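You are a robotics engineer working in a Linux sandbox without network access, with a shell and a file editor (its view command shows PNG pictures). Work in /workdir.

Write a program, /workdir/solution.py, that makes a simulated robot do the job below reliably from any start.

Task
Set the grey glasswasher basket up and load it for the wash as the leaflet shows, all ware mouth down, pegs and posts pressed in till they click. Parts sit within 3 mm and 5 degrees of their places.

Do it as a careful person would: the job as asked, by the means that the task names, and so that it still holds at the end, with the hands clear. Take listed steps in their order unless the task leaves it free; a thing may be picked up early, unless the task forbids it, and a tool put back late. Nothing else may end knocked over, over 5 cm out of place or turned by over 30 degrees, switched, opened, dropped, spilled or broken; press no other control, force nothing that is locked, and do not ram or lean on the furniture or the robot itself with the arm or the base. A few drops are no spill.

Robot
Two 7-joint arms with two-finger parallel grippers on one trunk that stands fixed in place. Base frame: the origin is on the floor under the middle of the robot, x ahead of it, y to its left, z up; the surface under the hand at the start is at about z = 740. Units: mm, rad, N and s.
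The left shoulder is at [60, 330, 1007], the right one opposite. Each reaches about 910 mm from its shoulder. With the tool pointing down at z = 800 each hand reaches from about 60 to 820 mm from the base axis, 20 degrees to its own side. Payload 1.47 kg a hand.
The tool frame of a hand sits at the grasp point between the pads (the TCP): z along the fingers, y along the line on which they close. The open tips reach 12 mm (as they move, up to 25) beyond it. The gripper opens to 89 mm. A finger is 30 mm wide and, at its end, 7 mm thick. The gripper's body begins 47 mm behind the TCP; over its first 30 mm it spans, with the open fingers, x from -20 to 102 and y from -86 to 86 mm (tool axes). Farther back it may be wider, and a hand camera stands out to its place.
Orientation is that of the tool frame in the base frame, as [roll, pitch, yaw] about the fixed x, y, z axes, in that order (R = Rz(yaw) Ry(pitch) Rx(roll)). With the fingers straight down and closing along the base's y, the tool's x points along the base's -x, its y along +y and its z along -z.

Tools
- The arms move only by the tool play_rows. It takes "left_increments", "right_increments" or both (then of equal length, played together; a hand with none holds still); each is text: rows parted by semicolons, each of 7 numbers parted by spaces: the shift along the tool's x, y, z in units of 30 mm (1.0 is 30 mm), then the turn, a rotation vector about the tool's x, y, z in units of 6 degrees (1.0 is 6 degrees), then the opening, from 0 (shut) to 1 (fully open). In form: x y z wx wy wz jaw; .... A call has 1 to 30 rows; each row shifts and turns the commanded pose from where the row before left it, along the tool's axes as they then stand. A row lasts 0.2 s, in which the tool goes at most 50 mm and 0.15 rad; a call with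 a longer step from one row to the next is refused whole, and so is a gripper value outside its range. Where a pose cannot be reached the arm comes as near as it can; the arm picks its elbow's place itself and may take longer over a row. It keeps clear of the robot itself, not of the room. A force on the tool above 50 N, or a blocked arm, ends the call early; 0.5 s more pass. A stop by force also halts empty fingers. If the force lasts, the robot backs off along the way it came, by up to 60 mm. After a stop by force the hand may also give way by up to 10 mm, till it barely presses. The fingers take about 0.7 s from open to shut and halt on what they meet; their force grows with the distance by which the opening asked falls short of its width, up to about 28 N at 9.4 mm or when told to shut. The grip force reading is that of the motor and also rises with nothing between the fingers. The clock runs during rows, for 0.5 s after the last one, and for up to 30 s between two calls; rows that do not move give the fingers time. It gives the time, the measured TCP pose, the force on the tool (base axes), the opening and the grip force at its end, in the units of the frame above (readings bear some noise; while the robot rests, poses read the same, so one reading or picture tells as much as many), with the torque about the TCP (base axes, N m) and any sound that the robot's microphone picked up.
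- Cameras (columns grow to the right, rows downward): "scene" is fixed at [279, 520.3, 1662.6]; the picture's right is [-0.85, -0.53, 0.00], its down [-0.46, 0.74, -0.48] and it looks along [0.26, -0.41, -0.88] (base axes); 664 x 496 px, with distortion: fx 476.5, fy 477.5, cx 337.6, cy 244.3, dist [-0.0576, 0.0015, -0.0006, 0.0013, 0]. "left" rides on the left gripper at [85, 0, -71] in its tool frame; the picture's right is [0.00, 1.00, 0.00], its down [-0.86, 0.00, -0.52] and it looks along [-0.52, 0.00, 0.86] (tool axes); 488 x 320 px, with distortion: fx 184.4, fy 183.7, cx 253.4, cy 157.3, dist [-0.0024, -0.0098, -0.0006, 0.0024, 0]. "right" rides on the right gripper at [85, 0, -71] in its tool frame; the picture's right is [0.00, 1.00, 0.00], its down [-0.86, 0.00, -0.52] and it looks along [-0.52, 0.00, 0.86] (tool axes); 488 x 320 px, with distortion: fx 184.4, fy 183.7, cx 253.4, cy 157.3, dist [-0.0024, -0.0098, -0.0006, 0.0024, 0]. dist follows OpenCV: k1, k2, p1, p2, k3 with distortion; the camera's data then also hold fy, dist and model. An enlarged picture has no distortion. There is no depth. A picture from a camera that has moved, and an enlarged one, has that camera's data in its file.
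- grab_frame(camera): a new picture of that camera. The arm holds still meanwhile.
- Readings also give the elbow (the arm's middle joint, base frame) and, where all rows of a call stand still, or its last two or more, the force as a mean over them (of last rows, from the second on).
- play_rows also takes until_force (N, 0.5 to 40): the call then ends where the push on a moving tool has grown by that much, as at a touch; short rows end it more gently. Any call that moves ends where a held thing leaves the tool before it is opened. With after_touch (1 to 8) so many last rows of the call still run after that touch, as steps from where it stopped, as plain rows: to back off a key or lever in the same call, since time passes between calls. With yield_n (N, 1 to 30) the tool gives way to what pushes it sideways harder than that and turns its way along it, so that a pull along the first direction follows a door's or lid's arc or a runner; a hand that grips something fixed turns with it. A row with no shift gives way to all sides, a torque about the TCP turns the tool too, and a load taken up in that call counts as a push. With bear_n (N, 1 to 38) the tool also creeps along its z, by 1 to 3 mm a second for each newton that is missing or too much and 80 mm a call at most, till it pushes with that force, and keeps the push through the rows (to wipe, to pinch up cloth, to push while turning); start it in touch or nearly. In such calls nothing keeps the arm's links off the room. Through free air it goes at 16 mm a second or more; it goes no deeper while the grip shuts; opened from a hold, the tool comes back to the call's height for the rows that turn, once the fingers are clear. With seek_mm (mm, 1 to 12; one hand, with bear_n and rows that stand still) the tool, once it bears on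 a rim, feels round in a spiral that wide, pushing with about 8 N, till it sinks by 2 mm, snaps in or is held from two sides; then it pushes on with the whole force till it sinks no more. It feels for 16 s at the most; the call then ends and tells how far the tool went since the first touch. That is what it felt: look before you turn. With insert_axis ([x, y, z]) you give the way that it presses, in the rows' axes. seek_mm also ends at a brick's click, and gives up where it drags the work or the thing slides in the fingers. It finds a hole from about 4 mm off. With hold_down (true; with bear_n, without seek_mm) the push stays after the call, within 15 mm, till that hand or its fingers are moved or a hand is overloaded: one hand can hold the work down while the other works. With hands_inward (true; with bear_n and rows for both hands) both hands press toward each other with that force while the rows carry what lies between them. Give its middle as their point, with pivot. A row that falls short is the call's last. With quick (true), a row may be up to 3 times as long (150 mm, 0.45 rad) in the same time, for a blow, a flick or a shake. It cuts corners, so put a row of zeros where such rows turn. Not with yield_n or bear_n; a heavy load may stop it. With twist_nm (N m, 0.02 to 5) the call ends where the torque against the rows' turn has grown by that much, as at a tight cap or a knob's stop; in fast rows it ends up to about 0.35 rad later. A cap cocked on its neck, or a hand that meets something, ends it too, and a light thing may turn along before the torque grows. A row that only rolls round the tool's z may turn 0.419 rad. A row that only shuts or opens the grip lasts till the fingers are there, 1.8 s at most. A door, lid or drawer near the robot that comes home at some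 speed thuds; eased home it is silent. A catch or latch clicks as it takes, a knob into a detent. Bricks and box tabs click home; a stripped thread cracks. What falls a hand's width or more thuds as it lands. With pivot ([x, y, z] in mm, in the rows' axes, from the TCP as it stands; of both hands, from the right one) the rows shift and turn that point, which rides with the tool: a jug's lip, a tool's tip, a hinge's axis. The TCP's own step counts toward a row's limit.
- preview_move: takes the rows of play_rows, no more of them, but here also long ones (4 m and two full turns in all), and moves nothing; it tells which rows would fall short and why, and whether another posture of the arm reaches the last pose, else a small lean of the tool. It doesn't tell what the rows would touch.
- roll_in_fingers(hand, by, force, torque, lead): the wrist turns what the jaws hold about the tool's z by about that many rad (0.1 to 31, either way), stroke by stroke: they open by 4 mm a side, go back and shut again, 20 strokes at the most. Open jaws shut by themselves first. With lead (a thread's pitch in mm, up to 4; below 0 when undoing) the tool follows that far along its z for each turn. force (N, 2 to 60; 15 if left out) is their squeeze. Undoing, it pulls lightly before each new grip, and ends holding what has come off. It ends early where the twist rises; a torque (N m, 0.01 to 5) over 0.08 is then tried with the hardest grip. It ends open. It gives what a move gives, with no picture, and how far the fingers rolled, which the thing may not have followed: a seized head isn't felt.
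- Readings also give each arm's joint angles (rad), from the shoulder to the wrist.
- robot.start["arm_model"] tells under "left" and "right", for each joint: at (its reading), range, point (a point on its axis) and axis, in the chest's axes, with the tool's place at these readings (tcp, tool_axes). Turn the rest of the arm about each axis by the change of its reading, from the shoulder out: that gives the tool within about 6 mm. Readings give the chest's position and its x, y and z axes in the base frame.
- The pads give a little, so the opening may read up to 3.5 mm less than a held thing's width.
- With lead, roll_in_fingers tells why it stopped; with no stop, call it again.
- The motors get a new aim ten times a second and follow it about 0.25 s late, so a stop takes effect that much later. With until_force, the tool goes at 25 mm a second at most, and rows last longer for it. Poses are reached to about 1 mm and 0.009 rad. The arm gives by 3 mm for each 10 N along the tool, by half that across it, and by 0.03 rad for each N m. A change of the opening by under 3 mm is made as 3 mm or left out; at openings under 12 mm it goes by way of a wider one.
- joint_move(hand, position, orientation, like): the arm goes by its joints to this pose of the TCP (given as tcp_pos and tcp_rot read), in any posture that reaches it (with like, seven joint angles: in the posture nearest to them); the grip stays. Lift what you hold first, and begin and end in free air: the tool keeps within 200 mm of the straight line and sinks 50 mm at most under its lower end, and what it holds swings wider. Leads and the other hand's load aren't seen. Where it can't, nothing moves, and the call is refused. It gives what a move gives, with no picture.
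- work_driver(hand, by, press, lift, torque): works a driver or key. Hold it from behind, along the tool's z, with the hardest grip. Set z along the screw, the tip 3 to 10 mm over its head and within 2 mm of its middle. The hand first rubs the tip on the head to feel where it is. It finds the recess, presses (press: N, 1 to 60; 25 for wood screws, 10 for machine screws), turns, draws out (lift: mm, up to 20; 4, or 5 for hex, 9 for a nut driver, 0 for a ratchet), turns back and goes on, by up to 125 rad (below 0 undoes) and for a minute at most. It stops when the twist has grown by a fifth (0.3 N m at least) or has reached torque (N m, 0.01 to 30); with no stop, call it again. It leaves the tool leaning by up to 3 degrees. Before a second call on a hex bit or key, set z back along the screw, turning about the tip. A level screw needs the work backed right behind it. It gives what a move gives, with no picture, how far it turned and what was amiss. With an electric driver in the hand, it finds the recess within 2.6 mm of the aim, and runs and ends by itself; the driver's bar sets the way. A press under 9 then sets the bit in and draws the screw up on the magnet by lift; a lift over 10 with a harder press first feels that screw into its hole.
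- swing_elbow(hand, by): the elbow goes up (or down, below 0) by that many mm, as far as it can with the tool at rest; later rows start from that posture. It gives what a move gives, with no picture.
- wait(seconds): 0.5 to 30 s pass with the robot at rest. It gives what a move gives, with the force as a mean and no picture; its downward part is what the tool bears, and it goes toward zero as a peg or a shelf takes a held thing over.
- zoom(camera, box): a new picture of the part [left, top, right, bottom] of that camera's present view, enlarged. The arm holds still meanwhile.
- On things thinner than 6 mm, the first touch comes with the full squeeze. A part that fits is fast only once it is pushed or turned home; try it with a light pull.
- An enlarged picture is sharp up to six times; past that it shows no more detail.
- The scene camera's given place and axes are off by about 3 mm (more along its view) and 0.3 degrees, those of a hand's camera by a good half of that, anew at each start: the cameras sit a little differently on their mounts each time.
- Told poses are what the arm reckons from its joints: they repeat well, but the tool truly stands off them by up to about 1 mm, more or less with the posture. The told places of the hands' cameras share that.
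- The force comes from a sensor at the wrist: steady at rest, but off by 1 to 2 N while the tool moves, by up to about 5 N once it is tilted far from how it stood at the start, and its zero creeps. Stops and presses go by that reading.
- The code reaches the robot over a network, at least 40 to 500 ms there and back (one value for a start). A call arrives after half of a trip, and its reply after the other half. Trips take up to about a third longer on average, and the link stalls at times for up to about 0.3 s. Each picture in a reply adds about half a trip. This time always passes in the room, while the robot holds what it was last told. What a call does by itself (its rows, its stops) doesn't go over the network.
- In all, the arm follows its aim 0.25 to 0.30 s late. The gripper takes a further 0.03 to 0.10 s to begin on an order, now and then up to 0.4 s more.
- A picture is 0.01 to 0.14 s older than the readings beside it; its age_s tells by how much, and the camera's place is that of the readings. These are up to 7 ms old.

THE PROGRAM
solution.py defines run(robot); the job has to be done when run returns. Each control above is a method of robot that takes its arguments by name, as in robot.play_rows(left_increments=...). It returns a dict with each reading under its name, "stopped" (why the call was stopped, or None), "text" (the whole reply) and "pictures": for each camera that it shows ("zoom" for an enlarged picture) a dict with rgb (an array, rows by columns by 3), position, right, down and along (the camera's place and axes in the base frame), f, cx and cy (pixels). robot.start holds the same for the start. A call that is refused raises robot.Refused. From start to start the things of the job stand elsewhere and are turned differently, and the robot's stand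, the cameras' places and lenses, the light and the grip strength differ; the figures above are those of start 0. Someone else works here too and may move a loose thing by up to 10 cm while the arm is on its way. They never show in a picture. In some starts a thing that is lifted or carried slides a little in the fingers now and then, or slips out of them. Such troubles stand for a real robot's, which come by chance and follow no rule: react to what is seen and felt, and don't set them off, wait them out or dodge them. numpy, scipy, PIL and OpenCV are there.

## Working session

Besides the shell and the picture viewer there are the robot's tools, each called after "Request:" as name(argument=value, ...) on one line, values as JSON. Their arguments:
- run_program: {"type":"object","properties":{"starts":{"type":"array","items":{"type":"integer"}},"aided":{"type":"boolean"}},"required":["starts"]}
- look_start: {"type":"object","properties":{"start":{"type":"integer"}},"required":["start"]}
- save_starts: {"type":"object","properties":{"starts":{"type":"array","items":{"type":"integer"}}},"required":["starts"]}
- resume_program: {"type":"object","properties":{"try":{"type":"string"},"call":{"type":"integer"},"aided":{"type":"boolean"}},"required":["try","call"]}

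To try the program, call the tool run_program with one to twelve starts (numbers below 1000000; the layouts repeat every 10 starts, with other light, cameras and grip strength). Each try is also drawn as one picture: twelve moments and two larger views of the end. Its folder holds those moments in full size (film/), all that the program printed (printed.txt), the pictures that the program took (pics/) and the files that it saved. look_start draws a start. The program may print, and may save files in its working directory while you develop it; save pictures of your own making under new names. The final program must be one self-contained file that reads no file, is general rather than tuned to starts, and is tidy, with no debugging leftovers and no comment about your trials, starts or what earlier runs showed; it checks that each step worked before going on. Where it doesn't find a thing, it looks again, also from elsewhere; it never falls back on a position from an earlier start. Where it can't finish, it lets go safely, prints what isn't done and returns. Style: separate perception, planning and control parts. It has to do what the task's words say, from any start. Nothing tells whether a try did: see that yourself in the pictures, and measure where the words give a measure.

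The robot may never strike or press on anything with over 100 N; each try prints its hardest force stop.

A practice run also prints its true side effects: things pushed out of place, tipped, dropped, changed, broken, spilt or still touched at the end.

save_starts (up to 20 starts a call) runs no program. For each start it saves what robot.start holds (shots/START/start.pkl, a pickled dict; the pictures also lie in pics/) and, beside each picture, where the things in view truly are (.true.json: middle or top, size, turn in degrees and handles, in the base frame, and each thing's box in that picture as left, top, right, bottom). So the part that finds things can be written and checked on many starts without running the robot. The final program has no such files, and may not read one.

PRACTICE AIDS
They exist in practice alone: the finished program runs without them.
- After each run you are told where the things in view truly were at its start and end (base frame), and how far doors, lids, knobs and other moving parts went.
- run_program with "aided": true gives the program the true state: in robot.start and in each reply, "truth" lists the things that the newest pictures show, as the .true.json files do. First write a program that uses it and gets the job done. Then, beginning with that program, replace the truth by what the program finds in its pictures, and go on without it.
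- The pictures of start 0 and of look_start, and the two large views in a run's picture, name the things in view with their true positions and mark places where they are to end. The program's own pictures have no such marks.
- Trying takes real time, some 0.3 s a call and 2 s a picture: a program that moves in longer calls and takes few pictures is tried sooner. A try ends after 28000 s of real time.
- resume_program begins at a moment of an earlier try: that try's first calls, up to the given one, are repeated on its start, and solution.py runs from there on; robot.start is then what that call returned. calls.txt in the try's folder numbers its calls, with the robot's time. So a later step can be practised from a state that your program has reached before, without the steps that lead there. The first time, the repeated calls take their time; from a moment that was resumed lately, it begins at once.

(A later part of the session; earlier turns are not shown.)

```bash
cd /workdir; cat src/50_planning.py
```

```text
# =============================================================================
# Planning: the scene, grasps, views and routes
# =============================================================================

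@dataclass(eq=False)
class Place:
    """Where the leaflet wants a thing."""
    name: str
    kind: Kind
    pose: np.ndarray        # in the basket's frame
    entry: float            # how far over its seat the thing is free of the basket
    thing: Thing = None     # what has been put there, in the basket's frame
    clicked: bool = False
    tries: int = 0

    @property
    def error(self):
        """By what distance and angle the thing is off."""
        target = Thing(self.kind, nearest_twin(Thing(self.kind, self.pose), self.thing.pose))
        return float(np.linalg.norm(target.middle - self.thing.middle)), pose_gap(target.pose, self.thing.pose)[1]

    @property
    def done(self):
        if self.clicked or self.thing is None or self.thing.score < GLIMPSED:
            return self.clicked
        distance, angle = self.error
        if self.kind.stem:
            return distance < 1.5 and self.tries > 1
        return distance < min(2.0 + 0.3 * self.tries, 2.9) and angle < 4 * DEG


def leaflet_places():
    """The places in the order of the leaflet's steps."""
    places = [Place(f"{name} long divider", LONG_DIVIDER, make_pose((x, 0, 4), turn(Z * np.pi / 2)), 42)
              for name, x in (("far", 35), ("near", -35))]
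    places += [Place(f"{name} cross divider", CROSS_DIVIDER, make_pose((0, y, 4)), 46)
               for name, y in (("left", 37), ("right", -37))]
    places += [Place(kind.name, kind, make_pose((x, y, 0)), 12) for kind, (x, y) in zip(PEGS, PEG_SOCKETS)]
    places += [Place(f"{name} {kind.name}", kind, make_pose((x, y, -BASKET_DEPTH)), 46)
               for kind, x in zip(WARE, (70, 0, -70)) for name, y in (("right", -74), ("middle", 0), ("left", 74))]
    places += [Place(f"{name} post", POST, make_pose((x, y, 0)), 14)
               for name, (x, y) in zip(("far left", "far right", "near left", "near right"), POST_SOCKETS)]
    return places


class Scene:
    """What is known of the table and the things on it."""

    def __init__(self):
        self.basket = None
        self.holder = None
        self.fixtures = []      # solids of the leaflet and other bystanders
        self.loose = []
        self.places = leaflet_places()
        self.vacated = []       # things as they stood before they were picked up
        self.misses = []        # spots where a look or a grasp came to nothing
        self.failed_tools = []  # tool poses at which a step went wrong

    @property
    def table(self):
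        return self.basket.pose[2, 3] - BASKET_HEIGHT if self.basket else TABLE_GUESS

    @property
    def placed(self):
        return [place.thing.at(self.basket.pose) for place in self.places if place.thing]

    @property
    def inside(self):
        """The space in and over the basket."""
        return Solid.box((-114, 114), (-120, 120), (-BASKET_HEIGHT, 60)).at(self.basket.pose)

    @property
    def skyline(self):
        """The height of the basket with its load."""
        return max(solid.top for solid in solids_of([self.basket] + self.placed))

    def floor_under(self, point):
        on_holder = self.holder and self.holder.solids[0].distance(np.array([*point[:2], self.table + 3])) < 0
        return self.table + HOLDER_HEIGHT * bool(on_holder)

    def admits(self, thing):
        """Whether a round thing could truly be there, and not in the table, the basket or its load."""
        radii = spine(thing.kind)[1]
        gaps = clearance(core(thing), solids_of([self.basket] + self.placed)) - radii
        return gaps.min() > -5.5 and (core(thing)[:, 2] - radii).min() > self.table - 8

    def seat(self, place):
        return self.basket.pose @ place.pose

    def missing(self, kind):
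        return sum(place.kind is kind and not place.thing for place in self.places)

    def next_place(self, kind):
        return next((place for place in self.places if place.kind is kind and not place.thing), None)

    def place_under(self, thing):
        """The empty place into which the thing may have fallen."""
        place = self.next_place(thing.kind)
        return place if place and np.linalg.norm((self.seat(place) - thing.pose)[:2, 3]) < 12 else None

    def forget(self, things):
        self.loose = [thing for thing in self.loose if thing not in things]

    def misses_at(self, point):
        return sum(np.linalg.norm(spot - point) < 25 for spot in self.misses)

    def promise(self, thing):
        """How well worth while it is to go for this thing."""
        return thing.score - 0.3 * self.misses_at(thing.middle)

    def risk(self, tool):
        """The extra cost of a tool pose that is like those at which a step went wrong."""
        near = [other for other in self.failed_tools if np.linalg.norm((other - tool)[:3, 3]) < 8]
        return 2 * sum(pose_gap(other, tool)[1] < 0.4 for other in near)

    def variant(self, without=(), finished=False):
        """The scene as it would be without some loose things, or with all places filled."""
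        scene = copy.copy(self)
        scene.forget(without)
        if finished:
            scene.places = [replace(place, thing=Thing(place.kind, place.pose)) for place in self.places]
        return scene

    def span(self, xs, ys):
        """Ranges of x and y, given relative to the basket."""
        return np.add(xs, self.basket.pose[0, 3]), np.add(ys, self.basket.pose[1, 3])

    def solids(self, without=None):
        """Everything that a hand may run into, or that may hide something."""
        if self.basket is None:
            return []
        things = [self.basket] + [self.holder] * (self.holder is not None)
        things += [thing for thing in self.loose if thing.score > SURE]
        things += [place.thing.at(self.basket.pose) for place in self.places if place.thing and place is not without]
        top = Solid.box((0, 1500), (-1500, 1500), (self.table - 60, self.table - FLOOR_GIVE))
        return [top] + self.fixtures + [solid for thing in things if thing is not without for solid in thing.solids]


def cheapest(options, extra_cost):
    """The least total cost among (cost, option) pairs, and its option; extra costs are never negative."""
    best = (np.inf, None)
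    for cost, option in sorted(options, key=lambda pair: pair[0]):
        if cost >= best[0]:
            break
        cost += extra_cost(option)
        if cost < best[0]:
            best = (cost, option)
    return best


def shortfall(value, wanted, least):
    """No cost at the wanted value, a cost of one at the least that will do, and no way below it."""
    return np.inf if value < least else max(0.0, (wanted - value) / (wanted - least))


# --- Room for the hand -------------------------------------------------------

@lru_cache(maxsize=None)
def finger_points(opening):
    return np.vstack([solid.skin(4.5) for solid in finger_solids(opening)])


@lru_cache(maxsize=None)
def body_points(opening):
    return np.vstack([solid.skin(16) for solid in body_solids(opening) + [CAMERA_SOLID]])


def least_gap(points, solids, enough):
    """The least distance of the points from the solids, as far as it is less than enough."""
    middle, radius = bounding_ball(points)
    for solid in near_line(solids, middle, middle, radius + enough):
        enough = min(enough, solid.distance(points).min())
    return enough


def room(tool, opening, solids, enough=20.0, margin=5.0):
    """The gap that the hand leaves; its body counts as thicker than it is by the margin."""
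    opening = round(opening)
    gap = least_gap(carry(tool, finger_points(opening)), solids, enough)
    return gap if gap < 0 else least_gap(carry(tool, body_points(opening)), solids, gap + margin) - margin


def link_room(chain, joints, solids, enough):
    """The gap that the arm leaves between its shoulder and its wrist."""
    return least_gap(chain.link_points(joints), solids, enough + Chain.LINK_RADIUS) - Chain.LINK_RADIUS


def backed(tool, distance):
    return shifted(tool, -distance * tool[:3, 2])


def reach_cost(chain, tool, other_arm=()):
    """What it costs the arm to hold the tool so, beside the solids of the other arm."""
    cost = 0.6 * shortfall(chain.slack(tool), 15, 0)
    joints = chain.posture(tool) if np.isfinite(cost) else None
    if joints is None:
        return np.inf
    if other_arm:
        cost += shortfall(link_room(chain, joints, other_arm, 45), 45, 12)
    return cost + 0.04 * joints[6] ** 2 + 0.05 * joints[4] ** 2 + max(0.0, 0.6 - joints[5])


def lean_cost(tool):
    """Prefers a hand that points down and closes level."""
    return 1.5 * np.arccos(np.clip(-tool[2, 2], -1, 1)) ** 2 + 6 * tool[2, 1] ** 2


# --- Grasps ------------------------------------------------------------------

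@dataclass(eq=False)
class Grasp:
    tool: np.ndarray        # the tool's pose in the thing's frame
    width: float
    cost: float
    play: float = 12.0      # by how much the jaws open wider
    rough: bool = False     # whether the thing turns as the jaws close

    @property
    def opening(self):
        return min(self.width + self.play, FULL_OPENING)

    def spun(self, angle):
        return replace(self, tool=make_pose(axes=turn(Z * angle)) @ self.tool)


def top_grasps(kind):
    """Grasps from above, as fit for putting the thing in its place."""
    if kind.profile is None:
        half = kind.solids[0].half[0]
        return [Grasp(make_pose((along, 0, -depth), turn(X * lean * DEG) @ pointing_down(0, pitch * DEG))
                      @ make_pose((0, 0, -tip_reach(3))), 3.0,
                      (along / 70) ** 2 + (pitch / 30) ** 2 + abs(lean) / 2 + (20 - depth) / 20, 16.0)
                for along in np.linspace(20 - half, half - 20, 7) for pitch in (0, -12, 12, -24, 24)
                for lean, depth in ((0, 20), (-3, 15), (3, 15), (-6, 12), (6, 12), (-10, 10), (10, 10))]
    grasps = []
    for cover, cost in {22: ((17, 0), (13, 0.4)), 56: ((28, 0), (20, 0.4))}.get(kind.height, ((24, 0), (17, 0.5))):
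        width = 2 * kind.radius_at(kind.height - cover)
        for pitch in np.array([0, -12, 12, -24, 24, -36, 36]) * DEG:
            tool = make_pose(Z * (kind.height - cover), pointing_down(0, pitch))
            tool = tool @ make_pose((-8 * np.sin(pitch), 0, -tip_reach(width)))
            grasps += [Grasp(tool, width, cost + 2 * pitch ** 2 + extra, play) for play, extra in ((12, 0), (7, 0.5))]
    return grasps


def side_grasps(kind):
    """Grasps across a round thing that lies on its side, near its foot where that may be."""
    grasps = []
    for pitch, sense in itertools.product(np.arange(-60, 61, 15) * DEG, (1, -1)):
        axes = np.column_stack([sense * Z, sense * Y, -X]) @ turn(Y * pitch)
        for on_stem in ([False, True] if kind.stem and abs(pitch) < 20 * DEG else [False]):
            width = 2 * (kind.stem[1] if on_stem else kind.radius)
            pad = lattice(np.linspace(-14.5, 14.5, 30), [0], tip_reach(width) - np.arange(37)) @ axes.T
            for depth in {3.5, kind.radius * 0.55, min(kind.radius - 3, 14)}:
                offset = -depth - pad[:, 0].min()
                touching = pad[np.abs(pad[:, 0] + offset) < 0.8, 2]
                foot = -kind.stem[0] + 1.5 if on_stem else 0
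                if on_stem:
                    shifts = [-3.5 - pad[np.abs(pad[:, 0] + offset) < kind.radius, 2].max()]
                else:
                    shifts = np.r_[7, np.arange(14, kind.height + 15, 8)] - touching.max()
                for shift in shifts:
                    ends = np.clip([touching.min() + shift, touching.max() + shift], foot, kind.height - 4)
                    cost = 0.8 * shortfall(np.ptp(ends), min(kind.height / 3, 16), 5.5) + max(0, 6 - depth) / 5
                    cost += (0.02 * max(0, abs(ends.mean() - 0.4 * kind.height) - 12)) ** 2 + 0.15 * (sense < 0)
                    if np.isfinite(cost):
                        grasps += [Grasp(make_pose((offset, 0, shift), axes), width, cost + extra, play)
                                   for play, extra in ((13, 0), (6, 0.5))]
    return grasps


def end_grasps(kind):
    """Grasps of a peg or post by its two ends, which leave the hand free to lean."""
    if not kind.stem:
        return []
    width = kind.height + kind.stem[0]
    return [Grasp(make_pose(Z * (kind.height - width / 2), np.column_stack([-sense * Y, sense * Z, -X]))
                  @ make_pose((aside, 0, 4.5 - tip_reach(width))), width, 0.8 + extra, play)
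            for aside in (0, -10, 10) for sense in (1, -1) for play, extra in ((12, 0), (6, 0.5))]


def rough_grasps(thing):
    """Grasps askew of a peg or post that lies; they serve only to move it out of a tight spot."""
    kind, grasps = thing.kind, []
    pad = lattice(np.linspace(-14.5, 14.5, 30), [0], tip_reach(2 * kind.radius) - np.arange(37))
    for yaw, pitch in lattice(np.arange(0, 360, 15), np.arange(-54, 55, 6)) * DEG:
        level, lean = make_pose(thing.middle, pointing_down(yaw)), turn(Y * pitch)
        between_jaws, leaning = carry(inverse(level) @ thing.pose, np.vstack(kind.pieces))[:, 1], pad @ lean.T
        width, middle = np.ptp(between_jaws), (between_jaws.min() + between_jaws.max()) / 2
        sink = kind.radius - 2 - leaning[:, 2].max()
        touching = leaning[np.abs(leaning[:, 2] + sink) < 0.8, 0]
        askew = np.sin(2 * angle_between(thing.axis, level[:3, 1])) ** 2
        for share, play in lattice((0.5, 0.25, 0.75), (10, 4)):
            tool = level @ make_pose((-touching.min() - share * np.ptp(touching), middle, sink), lean)
            grasps.append(Grasp(inverse(thing.pose) @ tool, width, askew + abs(2 * share - 1) + 2 / play, play, True))
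    return grasps


def spins(kind, step=15):
    """The turns about its own z that leave a thing looking the same."""
    return np.arange(0, 360, 180 if kind.profile is None else step) * DEG


def nearest_twin(thing, pose):
    """Of the poses in which the thing looks the same, the one that is turned most like the given pose."""
    twins = [thing.pose @ make_pose(axes=turn(Z * spin)) for spin in spins(thing.kind)]
    twin = max(twins, key=lambda twin: np.trace(twin[:3, :3].T @ pose[:3, :3]))
    return twin if thing.kind.profile is None else twin @ make_pose(axes=turn(Z * swing_and_roll(twin, pose)[1]))


def grasp_cost(chain, tool, grasp, solids, way_in):
    """What it costs to bring the open hand in along the given way, and to close it."""
    gap = least_gap(carry(tool, finger_points(round(grasp.opening))), solids, 4)
    for pose, opening in [(tool, grasp.width)] + [(shifted(tool, share * way_in), grasp.opening)
                                                  for share in (0, 0.2, 0.5, 1)]:
        if gap < 0.8:
            return np.inf
        gap = room(pose, opening, solids, gap, 1.5 if grasp.rough else 5)
    if gap < 0.8 or chain.slack(shifted(tool, way_in)) < -8:
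        return np.inf
    return 1.5 * shortfall(gap, 4, 0.8) + reach_cost(chain, tool)


def plan_place(chain, scene, place, grasp):
    """The cost and the tool pose for seating a thing that is held so."""
    seat, solids = scene.seat(place), scene.solids(place)
    tools = [seat @ grasp.spun(spin).tool for spin in spins(place.kind)]
    options = [(0.6 * shortfall(chain.slack(tool), 15, 0) + 0.1 * (1 - tool[0, 0]), tool) for tool in tools]
    return cheapest([(cost, tool) for cost, tool in options if tool[2, 2] < -0.6],
                    lambda tool: scene.risk(tool) + grasp_cost(chain, tool, grasp, solids, Z * (place.entry + 10)))


def placing_grasps(chain, scene, place):
    """The grasps from above with which this arm can seat the thing, with that cost added."""
    grasps = []
    for grasp in sorted(top_grasps(place.kind), key=lambda grasp: grasp.cost):
        if place.kind.profile is not None and grasps and grasp.cost > min(other.cost for other in grasps) + 0.9:
            break
        grasp.cost += plan_place(chain, scene, place, grasp)[0]
        if np.isfinite(grasp.cost):
            grasps.append(grasp)
    return grasps


def takeovers(held, grasps, kind):
    """The (cost, grasp) pairs with which the other hand finds room beside the hand that holds a thing."""
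    giver = [solid.at(held.tool) for solid in finger_solids(held.width)] + hand_solids(held.tool, held.opening)
    crosswise = yaw_of(held.tool @ make_pose(axes=turn(Z * np.pi / 2))) * (kind not in DIVIDERS)
    pairs = []
    for grasp in grasps:
        for spun in (grasp.spun(spin) for spin in spins(kind, 30) + crosswise):
            gap = least_gap(carry(spun.tool, finger_points(round(spun.width))), giver, 4)
            if gap > 1:
                apart = least_gap(carry(spun.tool, body_points(round(spun.opening))), giver, 30)
                pairs.append((spun.cost + shortfall(gap, 4, 1) + shortfall(apart, 30, 12), spun))
    return [(cost, grasp) for cost, grasp in pairs if np.isfinite(cost)]


HANDOVER_COST = 1.5
DETOUR_COST = 5.0
ROUGH_COST = 8.0


def plan_pick(chain, other_chain, scene, thing, place):
    """The cost and the grasp for picking a thing up on its way to its place.

    A thing that stands is taken from above and goes straight there. One that
    lies is taken across and handed over. Where that can't be done, it is taken
    in any way, to be laid down at a better spot.
    """
    kind, scene = thing.kind, scene.variant([thing])
    solids = scene.solids()
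    direct = placing_grasps(chain, scene, place) if thing.axis[2] > 0.7 else []
    indirect = side_grasps(kind) + end_grasps(kind) if kind.profile is not None else []
    onward = placing_grasps(other_chain, scene, place) if indirect else []
    options = []
    for grasp in direct + indirect:
        for spun in (grasp.spun(spin) for spin in spins(kind, 10)):
            tool = thing.pose @ spun.tool
            if tool[2, 2] < -0.45 and chain.slack(tool) > 0:
                cost = spun.cost + lean_cost(tool) + 0.1 * (1 - tool[0, 0]) + HANDOVER_COST * (grasp not in direct)
                options.append((cost, (spun, grasp)))
    known = {}

    def extra_cost(option):
        spun, grasp = option
        tool = thing.pose @ spun.tool
        cost = scene.risk(tool) + grasp_cost(chain, tool, spun, solids, -APPROACH * tool[:3, 2])
        if np.isfinite(cost) and grasp not in direct:
            if grasp not in known:
                known[grasp] = min([cost for cost, _ in takeovers(grasp, onward, kind)] + [DETOUR_COST])
            cost += known[grasp]
        return cost

    cost, option = cheapest(options, extra_cost)
    plans = [(cost, option and option[0])]
    if cost > ROUGH_COST and kind.stem and abs(thing.axis[2]) < 0.35:
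        plans.append(plan_rough_pick(chain, scene, thing))
    return min(plans, key=lambda plan: plan[0])


def plan_rough_pick(chain, scene, thing):
    solids = scene.solids()

    def extra_cost(grasp):
        tool = thing.pose @ grasp.tool
        return scene.risk(tool) + grasp_cost(chain, tool, grasp, solids, -APPROACH * tool[:3, 2])

    return cheapest([(ROUGH_COST + grasp.cost + lean_cost(thing.pose @ grasp.tool), grasp)
                     for grasp in rough_grasps(thing) if chain.slack(thing.pose @ grasp.tool) > 0], extra_cost)


def plan_handover(giver, taker, scene, place, held):
    """The thing's pose for passing it between the hands, and the taker's grasp; None if there is no way."""
    pairs = sorted(takeovers(held, placing_grasps(taker, scene, place), place.kind), key=lambda pair: pair[0])[:24]
    solids = scene.solids()
    towards = np.sign(taker.shoulder[1])
    options = []
    for x, y, height in lattice((440, 520), (-120, 0, 120), (150, 210)):
        for lean, heading in lattice((30, 50, 70), (60, 90, 120, 150)) * DEG:
            axis = turn(Z * towards * heading) @ turn(Y * lean) @ Z
            level = make_pose((x, y, scene.table + height), axes_along(axis, Z))
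            for spin in spins(place.kind, 30) - np.arctan2(*-held.tool[1::-1, 2]):
                pose = level @ make_pose(axes=turn(Z * spin))
                if (pose @ held.tool)[2, 2] < -0.3:
                    cost = height / 300 + abs(y + towards * 120) / 400 + abs(heading - 100 * DEG) / 3
                    cost += 0.3 * (lean_cost(pose @ held.tool) + 1.5 * lean ** 2)
                    options += [(cost + more, (pose, grasp)) for more, grasp in pairs]
    known = {}

    def hand_cost(chain, tool, opening, other_arm=()):
        cost = shortfall(room(tool, opening, solids, 40), 40, 20)
        return cost + reach_cost(chain, tool, other_arm) if np.isfinite(cost) else cost

    def giving(pose):
        tool = pose @ held.tool
        cost = hand_cost(giver, tool, held.opening)
        return cost, giver.link_solids(giver.posture(tool)) if np.isfinite(cost) else None

    def extra_cost(option):
        pose, grasp = option
        if id(pose) not in known:
            known[id(pose)] = giving(pose)
        cost, links = known[id(pose)]
        tool = pose @ grasp.tool
        if links is None or room(backed(tool, APPROACH / 2), grasp.opening, links, 30) < 30:
            return np.inf
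        cost += hand_cost(taker, tool, grasp.opening, links + hand_solids(pose @ held.tool, held.opening))
        return cost + scene.risk(tool)

    return cheapest(options, extra_cost)[1]


def resting_poses(scene, load):
    """The (cost, pose) pairs for leaving a held thing where one like it stood, or on a free spot as it hangs."""
    kind = load.kind
    pairs = [(0.0, thing.pose @ make_pose(axes=turn(Z * spin))) for thing in scene.vacated for spin in spins(kind, 30)
             if not kind.stem and (thing.kind is kind or thing.kind in WARE and kind in WARE)]
    if kind in DIVIDERS:
        return pairs
    spots = list(carry(scene.basket.pose, lattice((-170, -140), np.arange(-90, 91, 45), [-BASKET_HEIGHT])))
    if scene.holder:
        spots += list(carry(scene.holder.pose, lattice(np.arange(25, 126, 25), (-25, 0, 25), [0])))
    level = unit(load.axis * (1, 1, 0)) if abs(load.axis[2]) < 0.7 else Z * np.sign(load.axis[2])
    axes = turn(unit(np.cross(load.axis, level)) * angle_between(load.axis, level)) @ load.pose[:3, :3]
    for spot in spots:
        solids = [solid for solid in scene.solids() if solid.top > spot[2] + 3]
        for yaw in np.arange(0, 360, 30) * DEG:
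            pose = make_pose(spot, turn(Z * yaw) @ axes)
            points = carry(pose, np.vstack(kind.pieces))
            pose = shifted(pose, spot - (*points[:, :2].mean(0), points[:, 2].min()))
            cost = shortfall(least_gap(Thing(kind, pose).skin(6), solids, 30), 30, 8)
            pairs.append((cost + (spot[2] < scene.table + 2) + 0.2 * abs(pose[1, 2]), pose))
    return pairs


def plan_lay_down(chain, scene, load, held):
    """The tool pose for laying a thing down as it is held, within easy reach."""
    solids, things = scene.solids(), solids_of(thing for thing in scene.loose if proven(thing))
    options = [(cost + 0.1 * lean_cost(pose @ held.tool), pose @ held.tool) for cost, pose in resting_poses(scene, load)
               if least_gap(Thing(load.kind, pose).skin(12), things, 2) > 1]
    return cheapest(options, lambda tool: scene.risk(tool)
                    + grasp_cost(chain, shifted(tool, 1.5 * Z), held, solids, 60 * Z))[1]


# --- Views and routes --------------------------------------------------------

SIGHT_LINE = unit([-0.42, 0, 0.9])     # in the tool frame, from the camera out over the fingertips


def plan_view(chain, tool, opening, solids, other_arm, points, distance, direction_cost, screens, barred):
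    """A tool pose from which its camera sees the points, given the cost of each line of sight.

    The screens may hide the points; poses like the barred ones are left out.
    """
    target = points.mean(0)
    sight_axes = axes_along(SIGHT_LINE)
    options = []
    for direction in -spread_directions(range(0, 76, 15), 20 * DEG):
        seen = np.ones(len(points), bool)
        for solid in screens:
            seen &= ~solid.hides(target - distance * direction, points)
        cost = direction_cost(direction) + 3 * (1 - seen.mean())
        for yaw in np.arange(0, 360, 30) * DEG:
            axes = axes_along(direction, turn(Z * yaw) @ X) @ sight_axes.T
            turning = np.linalg.norm(rotvec_of(tool[:3, :3].T @ axes))
            for farther in (1, 1.25, 1.6):
                pose = make_pose(target - farther * distance * direction - axes @ CAMERA_PLACE, axes)
                if chain.slack(pose) > 0 and pose[2, 2] < -0.1:
                    options.append((cost + 0.1 * lean_cost(pose) + 0.1 * turning + 2 * (farther - 1), pose))

    def extra_cost(pose):
        if any(way < 90 and angle < 0.7 for way, angle in (pose_gap(pose, other) for other in barred)):
            return np.inf
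        cost = shortfall(room(pose, opening, solids + other_arm, 45), 45, 25)
        return cost + reach_cost(chain, pose, other_arm) if np.isfinite(cost) else cost

    return cheapest(options, extra_cost)[1]


def side_view(load, tool):
    """The cost of each line of sight for watching a held thing: low, and across that of the hand's own camera."""
    if load.kind.profile is None:
        return lambda direction: 3 * (0.7 - min(abs(direction @ tool[:3, 1]), 0.7)) + 0.5 * (direction[2] + 0.5) ** 2
    return lambda direction: 3 * (0.65 - min(abs(direction @ tool[:3, 1]), 0.65)) ** 2 + 3 * (direction[2] + 0.4) ** 2


def within_reach(chain, tool):
    """The pose, drawn towards the shoulder if the arm would fall short of it."""
    inward = unit((chain.shoulder - tool[:3, 3]) * (1, 1, 0))
    return shifted(tool, inward * 1.1 * max(0.0, -4 - chain.slack(tool)))


class Router:
    """Finds a way for one arm, with what it holds, clear of the things and of the other arm."""

    AMPLE = np.array([15.0, 35.0, 15.0])    # hand to things, hand to the other arm, links to the other arm
    BARE = np.array([2.0, 8.0, 2.0])
    DODGES = ((0, 0), (90, 0), (0, 120), (180, 0), (0, 260), (120, 150))    # back, and to the arm's own side

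    def __init__(self, chain, joints, opening, held, solids, other_arm):
        self.chain, self.joints, self.opening = chain, joints, opening
        self.solids, self.other_arm = solids, other_arm
        self.cargo = held.skin(8) if held else finger_points(round(opening))
        self.extent = np.vstack([self.cargo, body_points(round(opening))])
        self.least_height = CARRYING_HEIGHT if held else SAFE_HEIGHT

    def gaps(self, tool, joints):
        hand = [least_gap(carry(tool, self.cargo), solids, room(tool, self.opening, solids, enough))
                for solids, enough in zip((self.solids, self.other_arm), self.AMPLE)]
        return np.array(hand + [link_room(self.chain, joints, self.other_arm, self.AMPLE[2])])

    def lifted(self, tool, height):
        return shifted(tool, Z * max(0.0, height - carry(tool, self.extent)[:, 2].min()))

    def dodged(self, tool, back, aside):
        side = np.sign(self.chain.shoulder[1])
        aside = np.clip(REST[1] - side * tool[1, 3], 0, aside)
        return shifted(tool, side * aside * Y - back * tool[:3, 2] * (1, 1, 0))

    def route(self, start, goal, extra_roll, height, dodge):
        first, last = self.dodged(start, *dodge), self.dodged(goal, *dodge)
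        corners = [start, first, self.lifted(first, height), self.lifted(last, height), last, goal]
        poses = []
        for leg, (a, b) in enumerate(zip(corners, corners[1:])):
            if leg == 2:
                poses += [self.lifted(pose, height) for pose in blend(a, b, 0.14, 38, extra_roll, eased=True)]
            elif pose_gap(a, b)[0] > 1:
                poses += blend(a, b, 0.14, 30, eased=True)
        return [within_reach(self.chain, pose) for pose in poses[:-1]] + [goal]

    def lack(self, poses, wanted):
        """By how much the way falls short of the wanted gaps; endless if it can't be gone."""
        lack, floor = 0.0, np.minimum(wanted, self.BARE)
        for pose, joints in zip(poses, self.chain.track(self.joints, poses)):
            gaps = self.gaps(pose, joints)
            if (gaps < floor).any() or joints[3] > max(Chain.MOST_FOLDED, self.joints[3]):
                return np.inf
            lack = max(lack, *(wanted - gaps))
        return lack

    def plan(self, start, goal, table):
        """Tool poses, one to a row, that lead up, across and down to the goal; None if there is no way."""
        wanted = self.gaps(start, self.joints)
        wanted[:2] = np.minimum(wanted, self.gaps(goal, self.joints))[:2]
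        extra_roll = self.chain.winding(self.joints, start, goal)
        distance, angle = pose_gap(start, goal)
        heights = [-np.inf] if distance + 60 * (angle + abs(extra_roll)) < 130 else []
        heights += [table + self.least_height + 35 * k for k in range(5)]
        best = (np.inf, None)
        for dodge, height in itertools.product(self.DODGES, heights):
            poses = self.route(start, goal, extra_roll, height, dodge)
            best = min(best, (self.lack(poses, wanted - (2, 2, 4)), poses), key=lambda pair: pair[0])
            if best[0] == 0:
                break
        return best[1]
```

```bash
cd /workdir; cat src/65_skills.py
```

```text
# =============================================================================
# Control: looking and moving about the table
# =============================================================================

PARTS_SIDE = [(-130, 40), (-130, -180), (-130, -400), (130, -400), (170, -180), (170, 40)]
WARE_SIDE = [(60, 200), (60, 360), (-110, 360), (-110, 200)]


def from_direction(wanted, weight=2.0):
    """The cost of a line of sight that should be this one."""
    return lambda direction: weight * angle_between(direction, wanted) ** 2


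def across(views, target, angle=45 * DEG):
    """The cost of a line of sight that should cross those of the given views, and come from above."""
    def cost(direction):
        crossing = sum((angle_between(direction, target - view.eye) - angle) ** 2 for view in views)
        return 4 * crossing + 0.7 * angle_between(direction, -Z) ** 2
    return cost


def around(point, reach):
    return np.add(point[0], (-reach, reach)), np.add(point[1], (-reach, reach))


class Scout:
    """Moves the arms about the table and keeps the scene up to date."""

    def __init__(self, rig, scene):
        self.rig, self.scene = rig, scene

    def other_arm(self, arm):
        """The solids of the other arm and of what it holds."""
        other = self.rig.other(arm)
        return other.solids + (other.load.solids if other.held else [])

    def route(self, arm, goal):
        router = Router(arm.chain, arm.joints, arm.opening, arm.held, self.scene.solids(), self.other_arm(arm))
        poses = router.plan(arm.aim, goal, self.scene.table)
        return poses if poses and (self.rig.other(arm).parked or not arm.would_meet_itself(poses)) else None

    def travel(self, arm, goal):
        poses = self.route(arm, goal)
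        if poses is None:
            raise Blocked(f"there is no free way for the {arm.side} hand")
        arm.follow(poses)

    def park(self, arm):
        """Bring an arm to its rest, and into its usual posture if it has strayed from that."""
        if not arm.parked:
            self.travel(arm, arm.rest)
        shoulder, elbow, forearm = arm.joints[[0, 2, 4]]
        if not arm.held and not (abs(shoulder) < 1 and -0.45 < elbow < 1.1 and abs(forearm) < 1):
            arm.change_posture(arm.rest)

    def spread(self, arm):
        """Open a hand fully, after lifting it if it has no room for that."""
        if room(arm.pose, FULL_OPENING, self.scene.solids(), 22) < 22:
            self.travel(arm, within_reach(arm.chain, shifted(arm.aim, Z * 70)))
        arm.set_jaw(FULL_OPENING)

    def free_arm(self, point):
        """The empty hand that is nearer to the point."""
        return min(self.rig.arms, key=lambda arm: (bool(arm.held), np.linalg.norm(arm.chain.shoulder - point)))

    def go_to_view(self, arm, points, distance, direction_cost, without=None, keep_clear=()):
        """Bring a hand's camera to where it sees the points; tells whether that could be done."""
        screens = [solid for solid in self.scene.solids(without)[1:] + self.rig.other(arm).solids
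                   if solid.distance(points).min() < distance]
        barred = []
        while len(barred) < 4:
            pose = plan_view(arm.chain, arm.pose, arm.opening, self.scene.solids(), [*self.other_arm(arm), *keep_clear],
                             points, distance, direction_cost, screens, barred)
            if pose is None:
                break
            poses = self.route(arm, pose)
            if poses:
                arm.follow(poses)
                return True
            barred.append(pose)
        return False

    def close_views(self, points, margin, distance, without=None, count=2):
        """Enlarged views of the points from different sides, and from new ones after each miss there."""
        arm, misses = self.free_arm(points.mean(0)), self.scene.misses_at(points.mean(0))
        first = turn(Z * 2.1 * misses) @ (0.5 if misses else 0.3, 0, -1)
        self.park(self.rig.other(arm))
        self.spread(arm)
        views = []
        for _ in range(count):
            cost = across(views, points.mean(0)) if views else from_direction(first)
            if self.go_to_view(arm, points, distance, cost, without):
                arm.calibrate()
                views.append(arm.look(points, margin))
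        if not views:
            raise Trouble("no view could be had")
        return views

    def sweep(self, spots):
        """Whole pictures from high over the given spots of the table."""
        views = []
        for spot in spots:
            arm = self.free_arm(spot)
            self.park(self.rig.other(arm))
            self.spread(arm)
            if self.go_to_view(arm, spot[None], 340, from_direction(-Z, 4)):
                arm.calibrate()
                views.append(arm.look())
        return views

    # --- The basket ---

    def find_basket(self):
        """Find the basket with no guess but the table's height."""
        for spot in ((580, 50), (560, 250), (560, -150), (700, 50)):
            views = self.sweep([np.array([*spot, TABLE_GUESS])])
            if views:
                basket = match_marks(BASKET, views, np.add(spot[0], (-170, 170)), np.add(spot[1], (-250, 250)),
                                     TABLE_GUESS + BASKET_HEIGHT + np.arange(-24, 25, 8), np.arange(-30, 31, 2) * DEG)
                if self.measure_basket(basket, views, 0.45) and self.check_basket():
                    return
        raise Trouble("the basket is not to be seen")

    def basket_views(self):
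        return self.close_views(carry(self.scene.basket.pose, BASKET.marks[0][::20]), 20, 290)

    def check_basket(self):
        """Measure the basket from close by; tells whether it is about where it was thought to be."""
        return self.measure_basket(self.scene.basket, self.basket_views(), 0.6)

    def measure_basket(self, basket, views, least_score):
        for reaches in ((9, 7, 5, 4), (3, 2, 1.2, 0.8)):
            load = [place.thing.at(basket.pose) for place in self.scene.places if place.thing]
            basket = fit(basket, views, LEVEL, reaches=reaches, blockers=solids_of(load + self.scene.loose))
        if basket.score > least_score:
            self.scene.basket = basket
        return basket.score > least_score

    # --- Loose things ---

    def survey(self, kinds, attempt=0):
        """Look over the table for these kinds; later attempts look farther afield and from elsewhere."""
        scene = self.scene
        own_side, other_side = (WARE_SIDE, PARTS_SIDE) if kinds[0] in WARE else (PARTS_SIDE, WARE_SIDE)
        offsets = np.add(own_side + other_side * (attempt > 0), [(0, 0), (-45, 60), (45, -60)][attempt % 3])
        views = self.sweep([scene.basket.pose[:3, 3] + (x, y, -BASKET_HEIGHT) for x, y in offsets])
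        area = scene.span((-250, 340), (-560, 560) if attempt else (130, 520) if kinds[0] in WARE else (-560, 135))
        if not scene.fixtures and own_side is PARTS_SIDE:
            scene.fixtures = find_leaflet(views, *scene.span((130, 400), (-450, 350)), scene.table)
            scene.fixtures += find_canisters(views, *scene.span((-100, 300), (-680, -460)), scene.table)
        self.note(kinds, views, *area, anyhow=attempt > 0)

    def look_round(self, thing):
        """Look for a thing near where it was last known to be."""
        scene = self.scene
        scene.forget([thing])
        spot = np.array([*thing.middle[:2], scene.table + 30])
        self.note([thing.kind], self.close_views(spot[None], 150, 300, count=3), *around(spot, 135), anyhow=True)

    def note(self, kinds, views, xs, ys, anyhow):
        """Replace what is known of these kinds in an area by what the views show."""
        scene = self.scene
        scene.forget([thing for thing in scene.loose if thing.kind in kinds
                      and xs[0] < thing.middle[0] < xs[1] and ys[0] < thing.middle[1] < ys[1]])
        for kind in kinds:
            if scene.missing(kind):
                dividers = [thing for thing in scene.loose if thing.kind in DIVIDERS]
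                if kind.stem and dividers and scene.holder is None:
                    scene.holder = holder_under(dividers, views, scene.table)
                scene.loose += self.search(kind, views, xs, ys, anyhow)
        for thing in scene.loose:
            if thing.kind in kinds and thing.kind in WARE:
                thing.score = max(thing.score, support(thing, views, scene.solids(thing)[1:]))

    def search(self, kind, views, xs, ys, anyhow=False):
        """Things of a kind in an area, as they are wont to lie, or else anyhow."""
        scene, table = self.scene, self.scene.table
        if kind in DIVIDERS:
            found = find_dividers(kind, views, xs, ys, table + HOLDER_HEIGHT + DIVIDER_HEIGHT)
            return [thing for thing in found if clearance(thing.middle, [scene.inside]) > 0]
        tries = (16 if kind is POST else 5) + 3 * scene.missing(kind)
        others = scene.placed + [thing for thing in scene.loose if not thing.kind.stem and thing.score > SURE]
        blockers = solids_of(others + [scene.basket]) + (scene.holder.solids[1:] if scene.holder else [])
        taken = blockers + scene.fixtures
        if kind in WARE:
            found = find_round(kind, views, xs, ys, [table + TRAY_HEIGHT + kind.height / 2], Z[None], UPRIGHT, tries,
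                               blockers, taken + [scene.inside])
        else:
            heights = table + np.r_[kind.radius + np.array([0, 7, 15]), [50] * (kind is POST)]
            found = find_round(kind, views, xs, ys, heights, LYING_OR_STANDING, LOOSE, tries, blockers,
                               taken + [scene.inside])
            found = [best_of([thing, refit_spigot(thing, views, blockers)]) if 0.5 < thing.score < 0.9 else thing
                     for thing in found]
        if anyhow:
            heights = table + np.arange(0.9 * kind.radius, 2 * kind.radius + 85, 0.6 * kind.radius)
            found += find_round(kind, views, xs, ys, heights, ANY_DIRECTION, LOOSE, tries, blockers,
                                taken + solids_of(thing for thing in found if thing.score > PLAIN))
        if kind is POST:
            for thing in found:
                thing.score *= min(1.0, darker_share(thing, views, blockers) / 0.8)
        return without_overlaps(filter(scene.admits, found))

    def inspect(self, hint):
        """Look closely at a thing; returns it as it is now, or None if it is not there, and the views."""
        scene, kind = self.scene, hint.kind
        views = self.close_views(hint.skin(25), 50 if kind.stem else 15, 200 if kind.stem else 250, hint)
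        scene.forget([hint])
        if kind.stem:
            self.note_neighbours(hint, views)
        frame, reaches = hint.pose[:3, :3], (7, 5, 3, 2, 1.2, 0.8)
        blockers = [solid for solid in scene.solids()[1:] if solid.distance(hint.middle) > 0]
        if kind.stem:
            seen = refit_spigot(fit(hint, views, LOOSE, frame, reaches, blockers), views, blockers)
            seen = laid_flat(seen, views, scene.floor_under(seen.middle), blockers)
        else:
            seen = steady_fit(hint, views, (20, 20, 1, 0.002, 0.002, 0.2), (20, 20, 4, 0.05, 0.05, 0.2), frame, reaches,
                              blockers)
        if proven(seen) and (kind in DIVIDERS or scene.admits(seen)):
            scene.loose.append(seen)
        rivals = [thing for thing in scene.loose
                  if thing.kind is kind and np.linalg.norm(thing.middle - hint.middle) < 18 and proven(thing)]
        best = best_of(rivals)
        scene.forget([thing for thing in rivals if thing is not best])
        return best, views

    def note_neighbours(self, hint, views):
        """Measure the holder and the small parts that the views show whole."""
        scene = self.scene

        def in_sight(thing):
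            return min(view.sees(thing.corners).mean() for view in views) > 0.7

        near = [thing for thing in scene.loose if thing.kind.stem and in_sight(thing)]
        if scene.holder and clearance(hint.middle, scene.holder.solids[1:]) < 45:
            scene.holder = fit(scene.holder, views, (1.5, 1.5, 0.1, 1e-4, 1e-4, 0.005), reaches=(3, 2, 1.2, 0.8),
                               blockers=solids_of(near + [hint]))
        found = [thing for kind in PEGS + [POST] if scene.missing(kind)
                 for thing in self.search(kind, views, *around(hint.middle, 60)) if proven(thing) and in_sight(thing)]
        scene.forget([thing for thing in scene.loose if thing.kind.stem and (
            thing in near and thing.score < PLAIN or clearance(thing.middle, solids_of(found)) < 0)])
        scene.loose += found

    def locate(self, kind):
        """A loose thing of this kind, seen from close by, and the views that show it."""
        scene = self.scene
        for attempt in range(4):
            for _ in range(8):
                hint = max((thing for thing in scene.loose if thing.kind is kind), key=scene.promise, default=None)
                if hint is None or scene.promise(hint) < (0.6, 0.5, 0.3, -np.inf)[attempt]:
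                    break
                thing, views = self.inspect(hint)
                if thing:
                    return thing, views
                scene.misses.append(hint.middle)
                if hint.score > (PLAIN if kind.stem else SURE):
                    self.look_round(hint)
            if attempt < 3:
                self.survey([kind], attempt)
        raise Trouble(f"no {kind.name} is to be found")


# =============================================================================
# Control: handling things
# =============================================================================

class Handler:
    """Picks things up, passes them between the hands and seats them."""

    def __init__(self, rig, scene, scout):
        self.rig, self.scene, self.scout = rig, scene, scout

    @contextmanager
    def venture(self, tool):
        """Remembers the tool pose if the step goes wrong, so that another is tried next."""
        try:
            yield
        except Trouble:
            self.scene.failed_tools.append(tool)
            raise

    def take(self, arm, thing, tool, grasp):
        """Feel the way in to a grasp and close the hand; tells whether the thing is between the fingers."""
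        arm.settle(backed(tool, 30))
        if arm.feel(30 * tool[:3, 2], 4) > 27:
            arm.set_jaw(0)
            if max(0 if grasp.rough else grasp.width - 5, EMPTY_GRIP) < arm.opening < grasp.width + 2.5:
                arm.held = Thing(thing.kind, inverse(arm.pose) @ thing.pose, 0 if grasp.rough else thing.score)
                return True
            arm.set_jaw(grasp.opening)
        arm.move(backed(tool, APPROACH))
        return False

    def best_pick(self, scene, thing, place):
        """The cost, the grasp and the arm for picking a thing up; the grasp is None if there is no way."""
        plans = [(*plan_pick(arm.chain, self.rig.other(arm).chain, scene, thing, place), arm) for arm in self.rig.arms]
        return min(plans, key=lambda plan: plan[0])

    def grab(self, thing, views, grasp, arm, solids):
        """Go to a thing among the given solids, see that it is still there, and close the hand on it."""
        self.scout.park(self.rig.other(arm))
        arm.set_jaw(grasp.opening)
        with self.venture(thing.pose @ grasp.tool):
            self.scout.travel(arm, backed(thing.pose @ grasp.tool, APPROACH))
            view = arm.look(thing.corners, 8)
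            freedom = (2, 2, 2, 0.03, 0.03, 0.03) if thing.kind.stem else (2, 2, 0.5, 0.002, 0.002, 0.01)
            seen = fit(thing, views + [view], freedom, reaches=(2.5, 1.5, 1), blockers=solids[1:])
            if support(seen, [view], solids[1:]) < GLIMPSED:
                raise Astray("is no longer where it was", thing)
            if not self.take(arm, seen, seen.pose @ grasp.tool, grasp):
                raise Astray("did not come between the fingers", thing)

    def pick(self, thing, views, grasp, arm):
        self.grab(thing, views, grasp, arm, self.scene.solids(thing))
        self.scene.forget([thing])
        self.scene.vacated.append(arm.load)
        arm.feel(Z * 24, 20, 4)

    def check_load(self, arm, views):
        """Measure how the thing sits in the fingers."""
        load = find_in_hand(arm.load, arm.pose, views, self.scene.solids()[1:])
        if load is None:
            arm.check_grip()
            raise Trouble(f"the {arm.held.kind.name} can't be made out in the hand")
        arm.held = load.at(inverse(arm.pose))

    def hand_over(self, giver, pose, grasp):
        taker, kind = self.rig.other(giver), giver.held.kind
        self.scout.park(taker)
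        with self.venture(pose @ grasp.tool):
            self.scout.travel(giver, pose @ giver.grasp.tool)
            taker.set_jaw(grasp.opening)
            self.scout.travel(taker, backed(pose @ grasp.tool, APPROACH))
            self.check_load(giver, [arm.look(giver.load.corners, 12) for arm in (giver, taker)])
            tool = nearest_twin(giver.load, pose) @ grasp.tool
            if least_gap(carry(tool, finger_points(round(grasp.width))), giver.solids, 3) < 0:
                raise Trouble(f"the {kind.name} has shifted in the fingers")
            if not self.take(taker, giver.load, tool, grasp):
                raise Trouble(f"the {kind.name} could not be taken over")
        giver.held = None
        giver.set_jaw(max(giver.opening, 2 * kind.radius if kind.stem else 0) + 12)
        giver.move(backed(giver.aim, APPROACH))
        self.check_load(taker, [arm.look(taker.load.corners, 12) for arm in (giver, taker)])
        self.scout.park(giver)

    def lay_down(self, arm):
        """Put the held thing on a free spot."""
        tool = plan_lay_down(arm.chain, self.scene, arm.load, arm.grasp)
        if tool is None:
            raise Trouble("there is no free spot")
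        self.scout.park(self.rig.other(arm))
        with self.venture(tool):
            self.scout.travel(arm, shifted(tool, Z * 25))
        arm.settle(shifted(tool, Z * 20))
        arm.feel(-Z * 27, 3)
        self.scene.loose.append(Thing(arm.held.kind, arm.load.pose, 1.0))
        self.let_go(arm)

    def let_go(self, arm):
        arm.held = None
        arm.set_jaw(arm.opening + 10)
        arm.move(within_reach(arm.chain, shifted(arm.aim, Z * APPROACH)))

    # --- At the basket ---

    def registered(self, views, load=()):
        """The views, made to agree with the basket as far as they show it; one at least has to."""
        scene = self.scene
        if not sum(register(view, scene.basket, solids_of([*scene.placed, *load])) for view in views):
            raise Astray("is not where it was", scene.basket)
        return views

    def height_left(self, arm, place):
        return arm.load.pose[2, 3] - self.scene.seat(place)[2, 3]

    def seating_tool(self, arm, place):
        """The tool pose that puts the held thing on its seat."""
        return nearest_twin(Thing(place.kind, self.scene.seat(place)), arm.load.pose) @ arm.grasp.tool

    def hover(self, arm, place, tool):
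        """Hold the thing over its seat, clear of the basket's load; returns the arms that can watch it."""
        scout, watcher = self.scout, self.rig.other(arm)
        seated = arm.held.at(tool)
        rise = max(place.entry + 20, self.scene.skyline + 10 - seated.corners[:, 2].min())
        scout.park(watcher)
        scout.travel(arm, within_reach(arm.chain, shifted(tool, Z * rise)))
        watcher.set_jaw(FULL_OPENING)
        watching = scout.go_to_view(watcher, seated.skin(25) + Z * (place.entry + 14), 200 if place.kind.stem else 280,
                                    side_view(seated, tool), keep_clear=arm.solids_at(tool))
        return [arm, watcher] if watching else [arm]

    def line_up(self, arm, place, lookers):
        """Measure the held thing against the basket, and bring it close over its seat."""
        mouth = self.scene.seat(place)[:3, 3] + Z * place.entry / 2
        for _ in range(4):
            points = np.vstack([arm.load.corners, mouth])
            self.check_load(arm, self.registered([looker.look(points, 22) for looker in lookers], [arm.load]))
            tool = self.seating_tool(arm, place)
            if pose_gap(tool, arm.pose)[1] > 0.12 or room(tool, arm.opening, self.scene.solids(place), 2) < -1:
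                raise Trouble(f"the {place.kind.name} has shifted in the fingers")
            aside = np.abs(arm.held.at(tool).corners - arm.load.corners)[:, :2].max()
            if aside < 0.8 and self.height_left(arm, place) < place.entry + 22:
                break
            arm.settle(shifted(tool, Z * (place.entry + 8)))

    def lower(self, arm, place, short_by):
        """Lower the thing by feel, trying a little to each side where it catches; tells whether it got down."""
        for aside in (0 * X, 1.3 * X, -2.6 * X, 1.3 * (X + Y), -2.6 * Y):
            if aside.any():
                arm.play([shifted(arm.aim, arm.load.pose[:3, :3] @ aside + Z * 2.5)])
            arm.feel(-Z * (self.height_left(arm, place) - short_by), 5)
            if self.height_left(arm, place) < max(short_by, 0) + 2:
                return True
        return False

    def insert(self, arm, place):
        """Bring the lined-up thing down on its seat; tells whether it went in."""
        if place.kind in DIVIDERS:
            return self.lower(arm, place, -2)
        if place.kind in WARE:
            if not self.lower(arm, place, 3):
                return False
            arm.settle(self.seating_tool(arm, place))
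            return True
        arm.feel(-Z * (self.height_left(arm, place) + 3), 5)
        if self.height_left(arm, place) < place.entry + 2:
            arm.press(self.height_left(arm, place) + 1.5, 30)
        return self.height_left(arm, place) < place.entry - 4

    def seat(self, arm, place, tool):
        """Put the held thing in its place, and measure how it sits."""
        scene, clicks = self.scene, self.rig.clicks
        with self.venture(tool):
            lookers = self.hover(arm, place, tool)
            self.line_up(arm, place, lookers)
            if not self.insert(arm, place):
                arm.feel(Z * (place.entry + 10 - self.height_left(arm, place)), 25, 4)
                raise Trouble("it did not go in")
        seated = arm.load
        place.thing = Thing(place.kind, inverse(scene.basket.pose) @ seated.pose)
        place.clicked = bool(place.kind.stem) and self.rig.clicks > clicks
        self.let_go(arm)
        self.measure(place, self.registered([looker.look(seated.corners, 22) for looker in lookers]))
        self.scout.park(self.rig.other(arm))

    def mend(self, place):
        """Look again at a thing that sits badly; press it home, or lift it out for another try."""
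        scene = self.scene
        views = self.scout.close_views(place.thing.at(scene.basket.pose).corners, 22, 230, place)
        self.measure(place, self.registered(views))
        if place.done:
            return
        seated, thing = place.thing, place.thing.at(scene.basket.pose)
        place.thing, place.tries = None, place.tries + 1
        if thing.score < GLIMPSED:
            raise Astray("is not in its place", thing)
        _, grasp, arm = self.best_pick(scene, thing, place)
        place.thing = seated
        if grasp is None:
            raise Trouble("it sits badly and can't be taken out")
        if place.kind.stem and place.tries % 3 and np.linalg.norm((seated.pose - place.pose)[:2, 3]) < 2.5:
            return self.press_home(arm, place, (thing.pose @ grasp.tool)[:3, :3])
        self.grab(thing, views, grasp, arm, scene.solids(place))
        place.thing = None
        arm.feel(Z * (place.entry + 10), 25, 4)

    def press_home(self, arm, place, axes):
        """Press on the top of a peg or post with the shut fingers."""
        top = carry(self.scene.basket.pose @ place.thing.pose, Z * place.kind.height)
        tool, clicks = make_pose(top + Z * 10 - axes[:, 2] * tip_reach(0), axes), self.rig.clicks
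        self.scout.park(self.rig.other(arm))
        arm.set_jaw(0)
        self.scout.travel(arm, shifted(tool, Z * 10))
        arm.settle(tool)
        arm.feel(-Z * 16, 4)
        arm.press(place.entry + 2, 39)
        place.clicked = self.rig.clicks > clicks
        if place.clicked:
            place.thing = Thing(place.kind, place.pose)
        arm.move(within_reach(arm.chain, shifted(arm.aim, Z * APPROACH)))

    def measure(self, place, views):
        """Measure how a thing sits in the basket."""
        scene, kind = self.scene, place.kind
        thing, blockers = place.thing.at(scene.basket.pose), scene.solids(place)[1:]
        reaches = (6, 4, 3, 2, 1.2, 0.8)
        if kind in WARE:
            standing = Thing(kind, shifted(scene.seat(place), (thing.middle - scene.seat(place)[:3, 3]) * (1, 1, 0)))
            seen = steady_fit(standing, views, (5, 5, 0.3, 0.001, 0.001, 0.1), (5, 5, 5, 0.05, 0.05, 0.1),
                              reaches=reaches, blockers=blockers)
        else:
            freedom = (5, 5, 5, 0.004, 0.004, 0.1) if kind.stem else (0.2, 3, 0.5, 0.03, 0.005, 0.03)
            seen = fit(thing, views, freedom, thing.pose[:3, :3], reaches, blockers)
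        place.thing = seen.at(inverse(scene.basket.pose))
```

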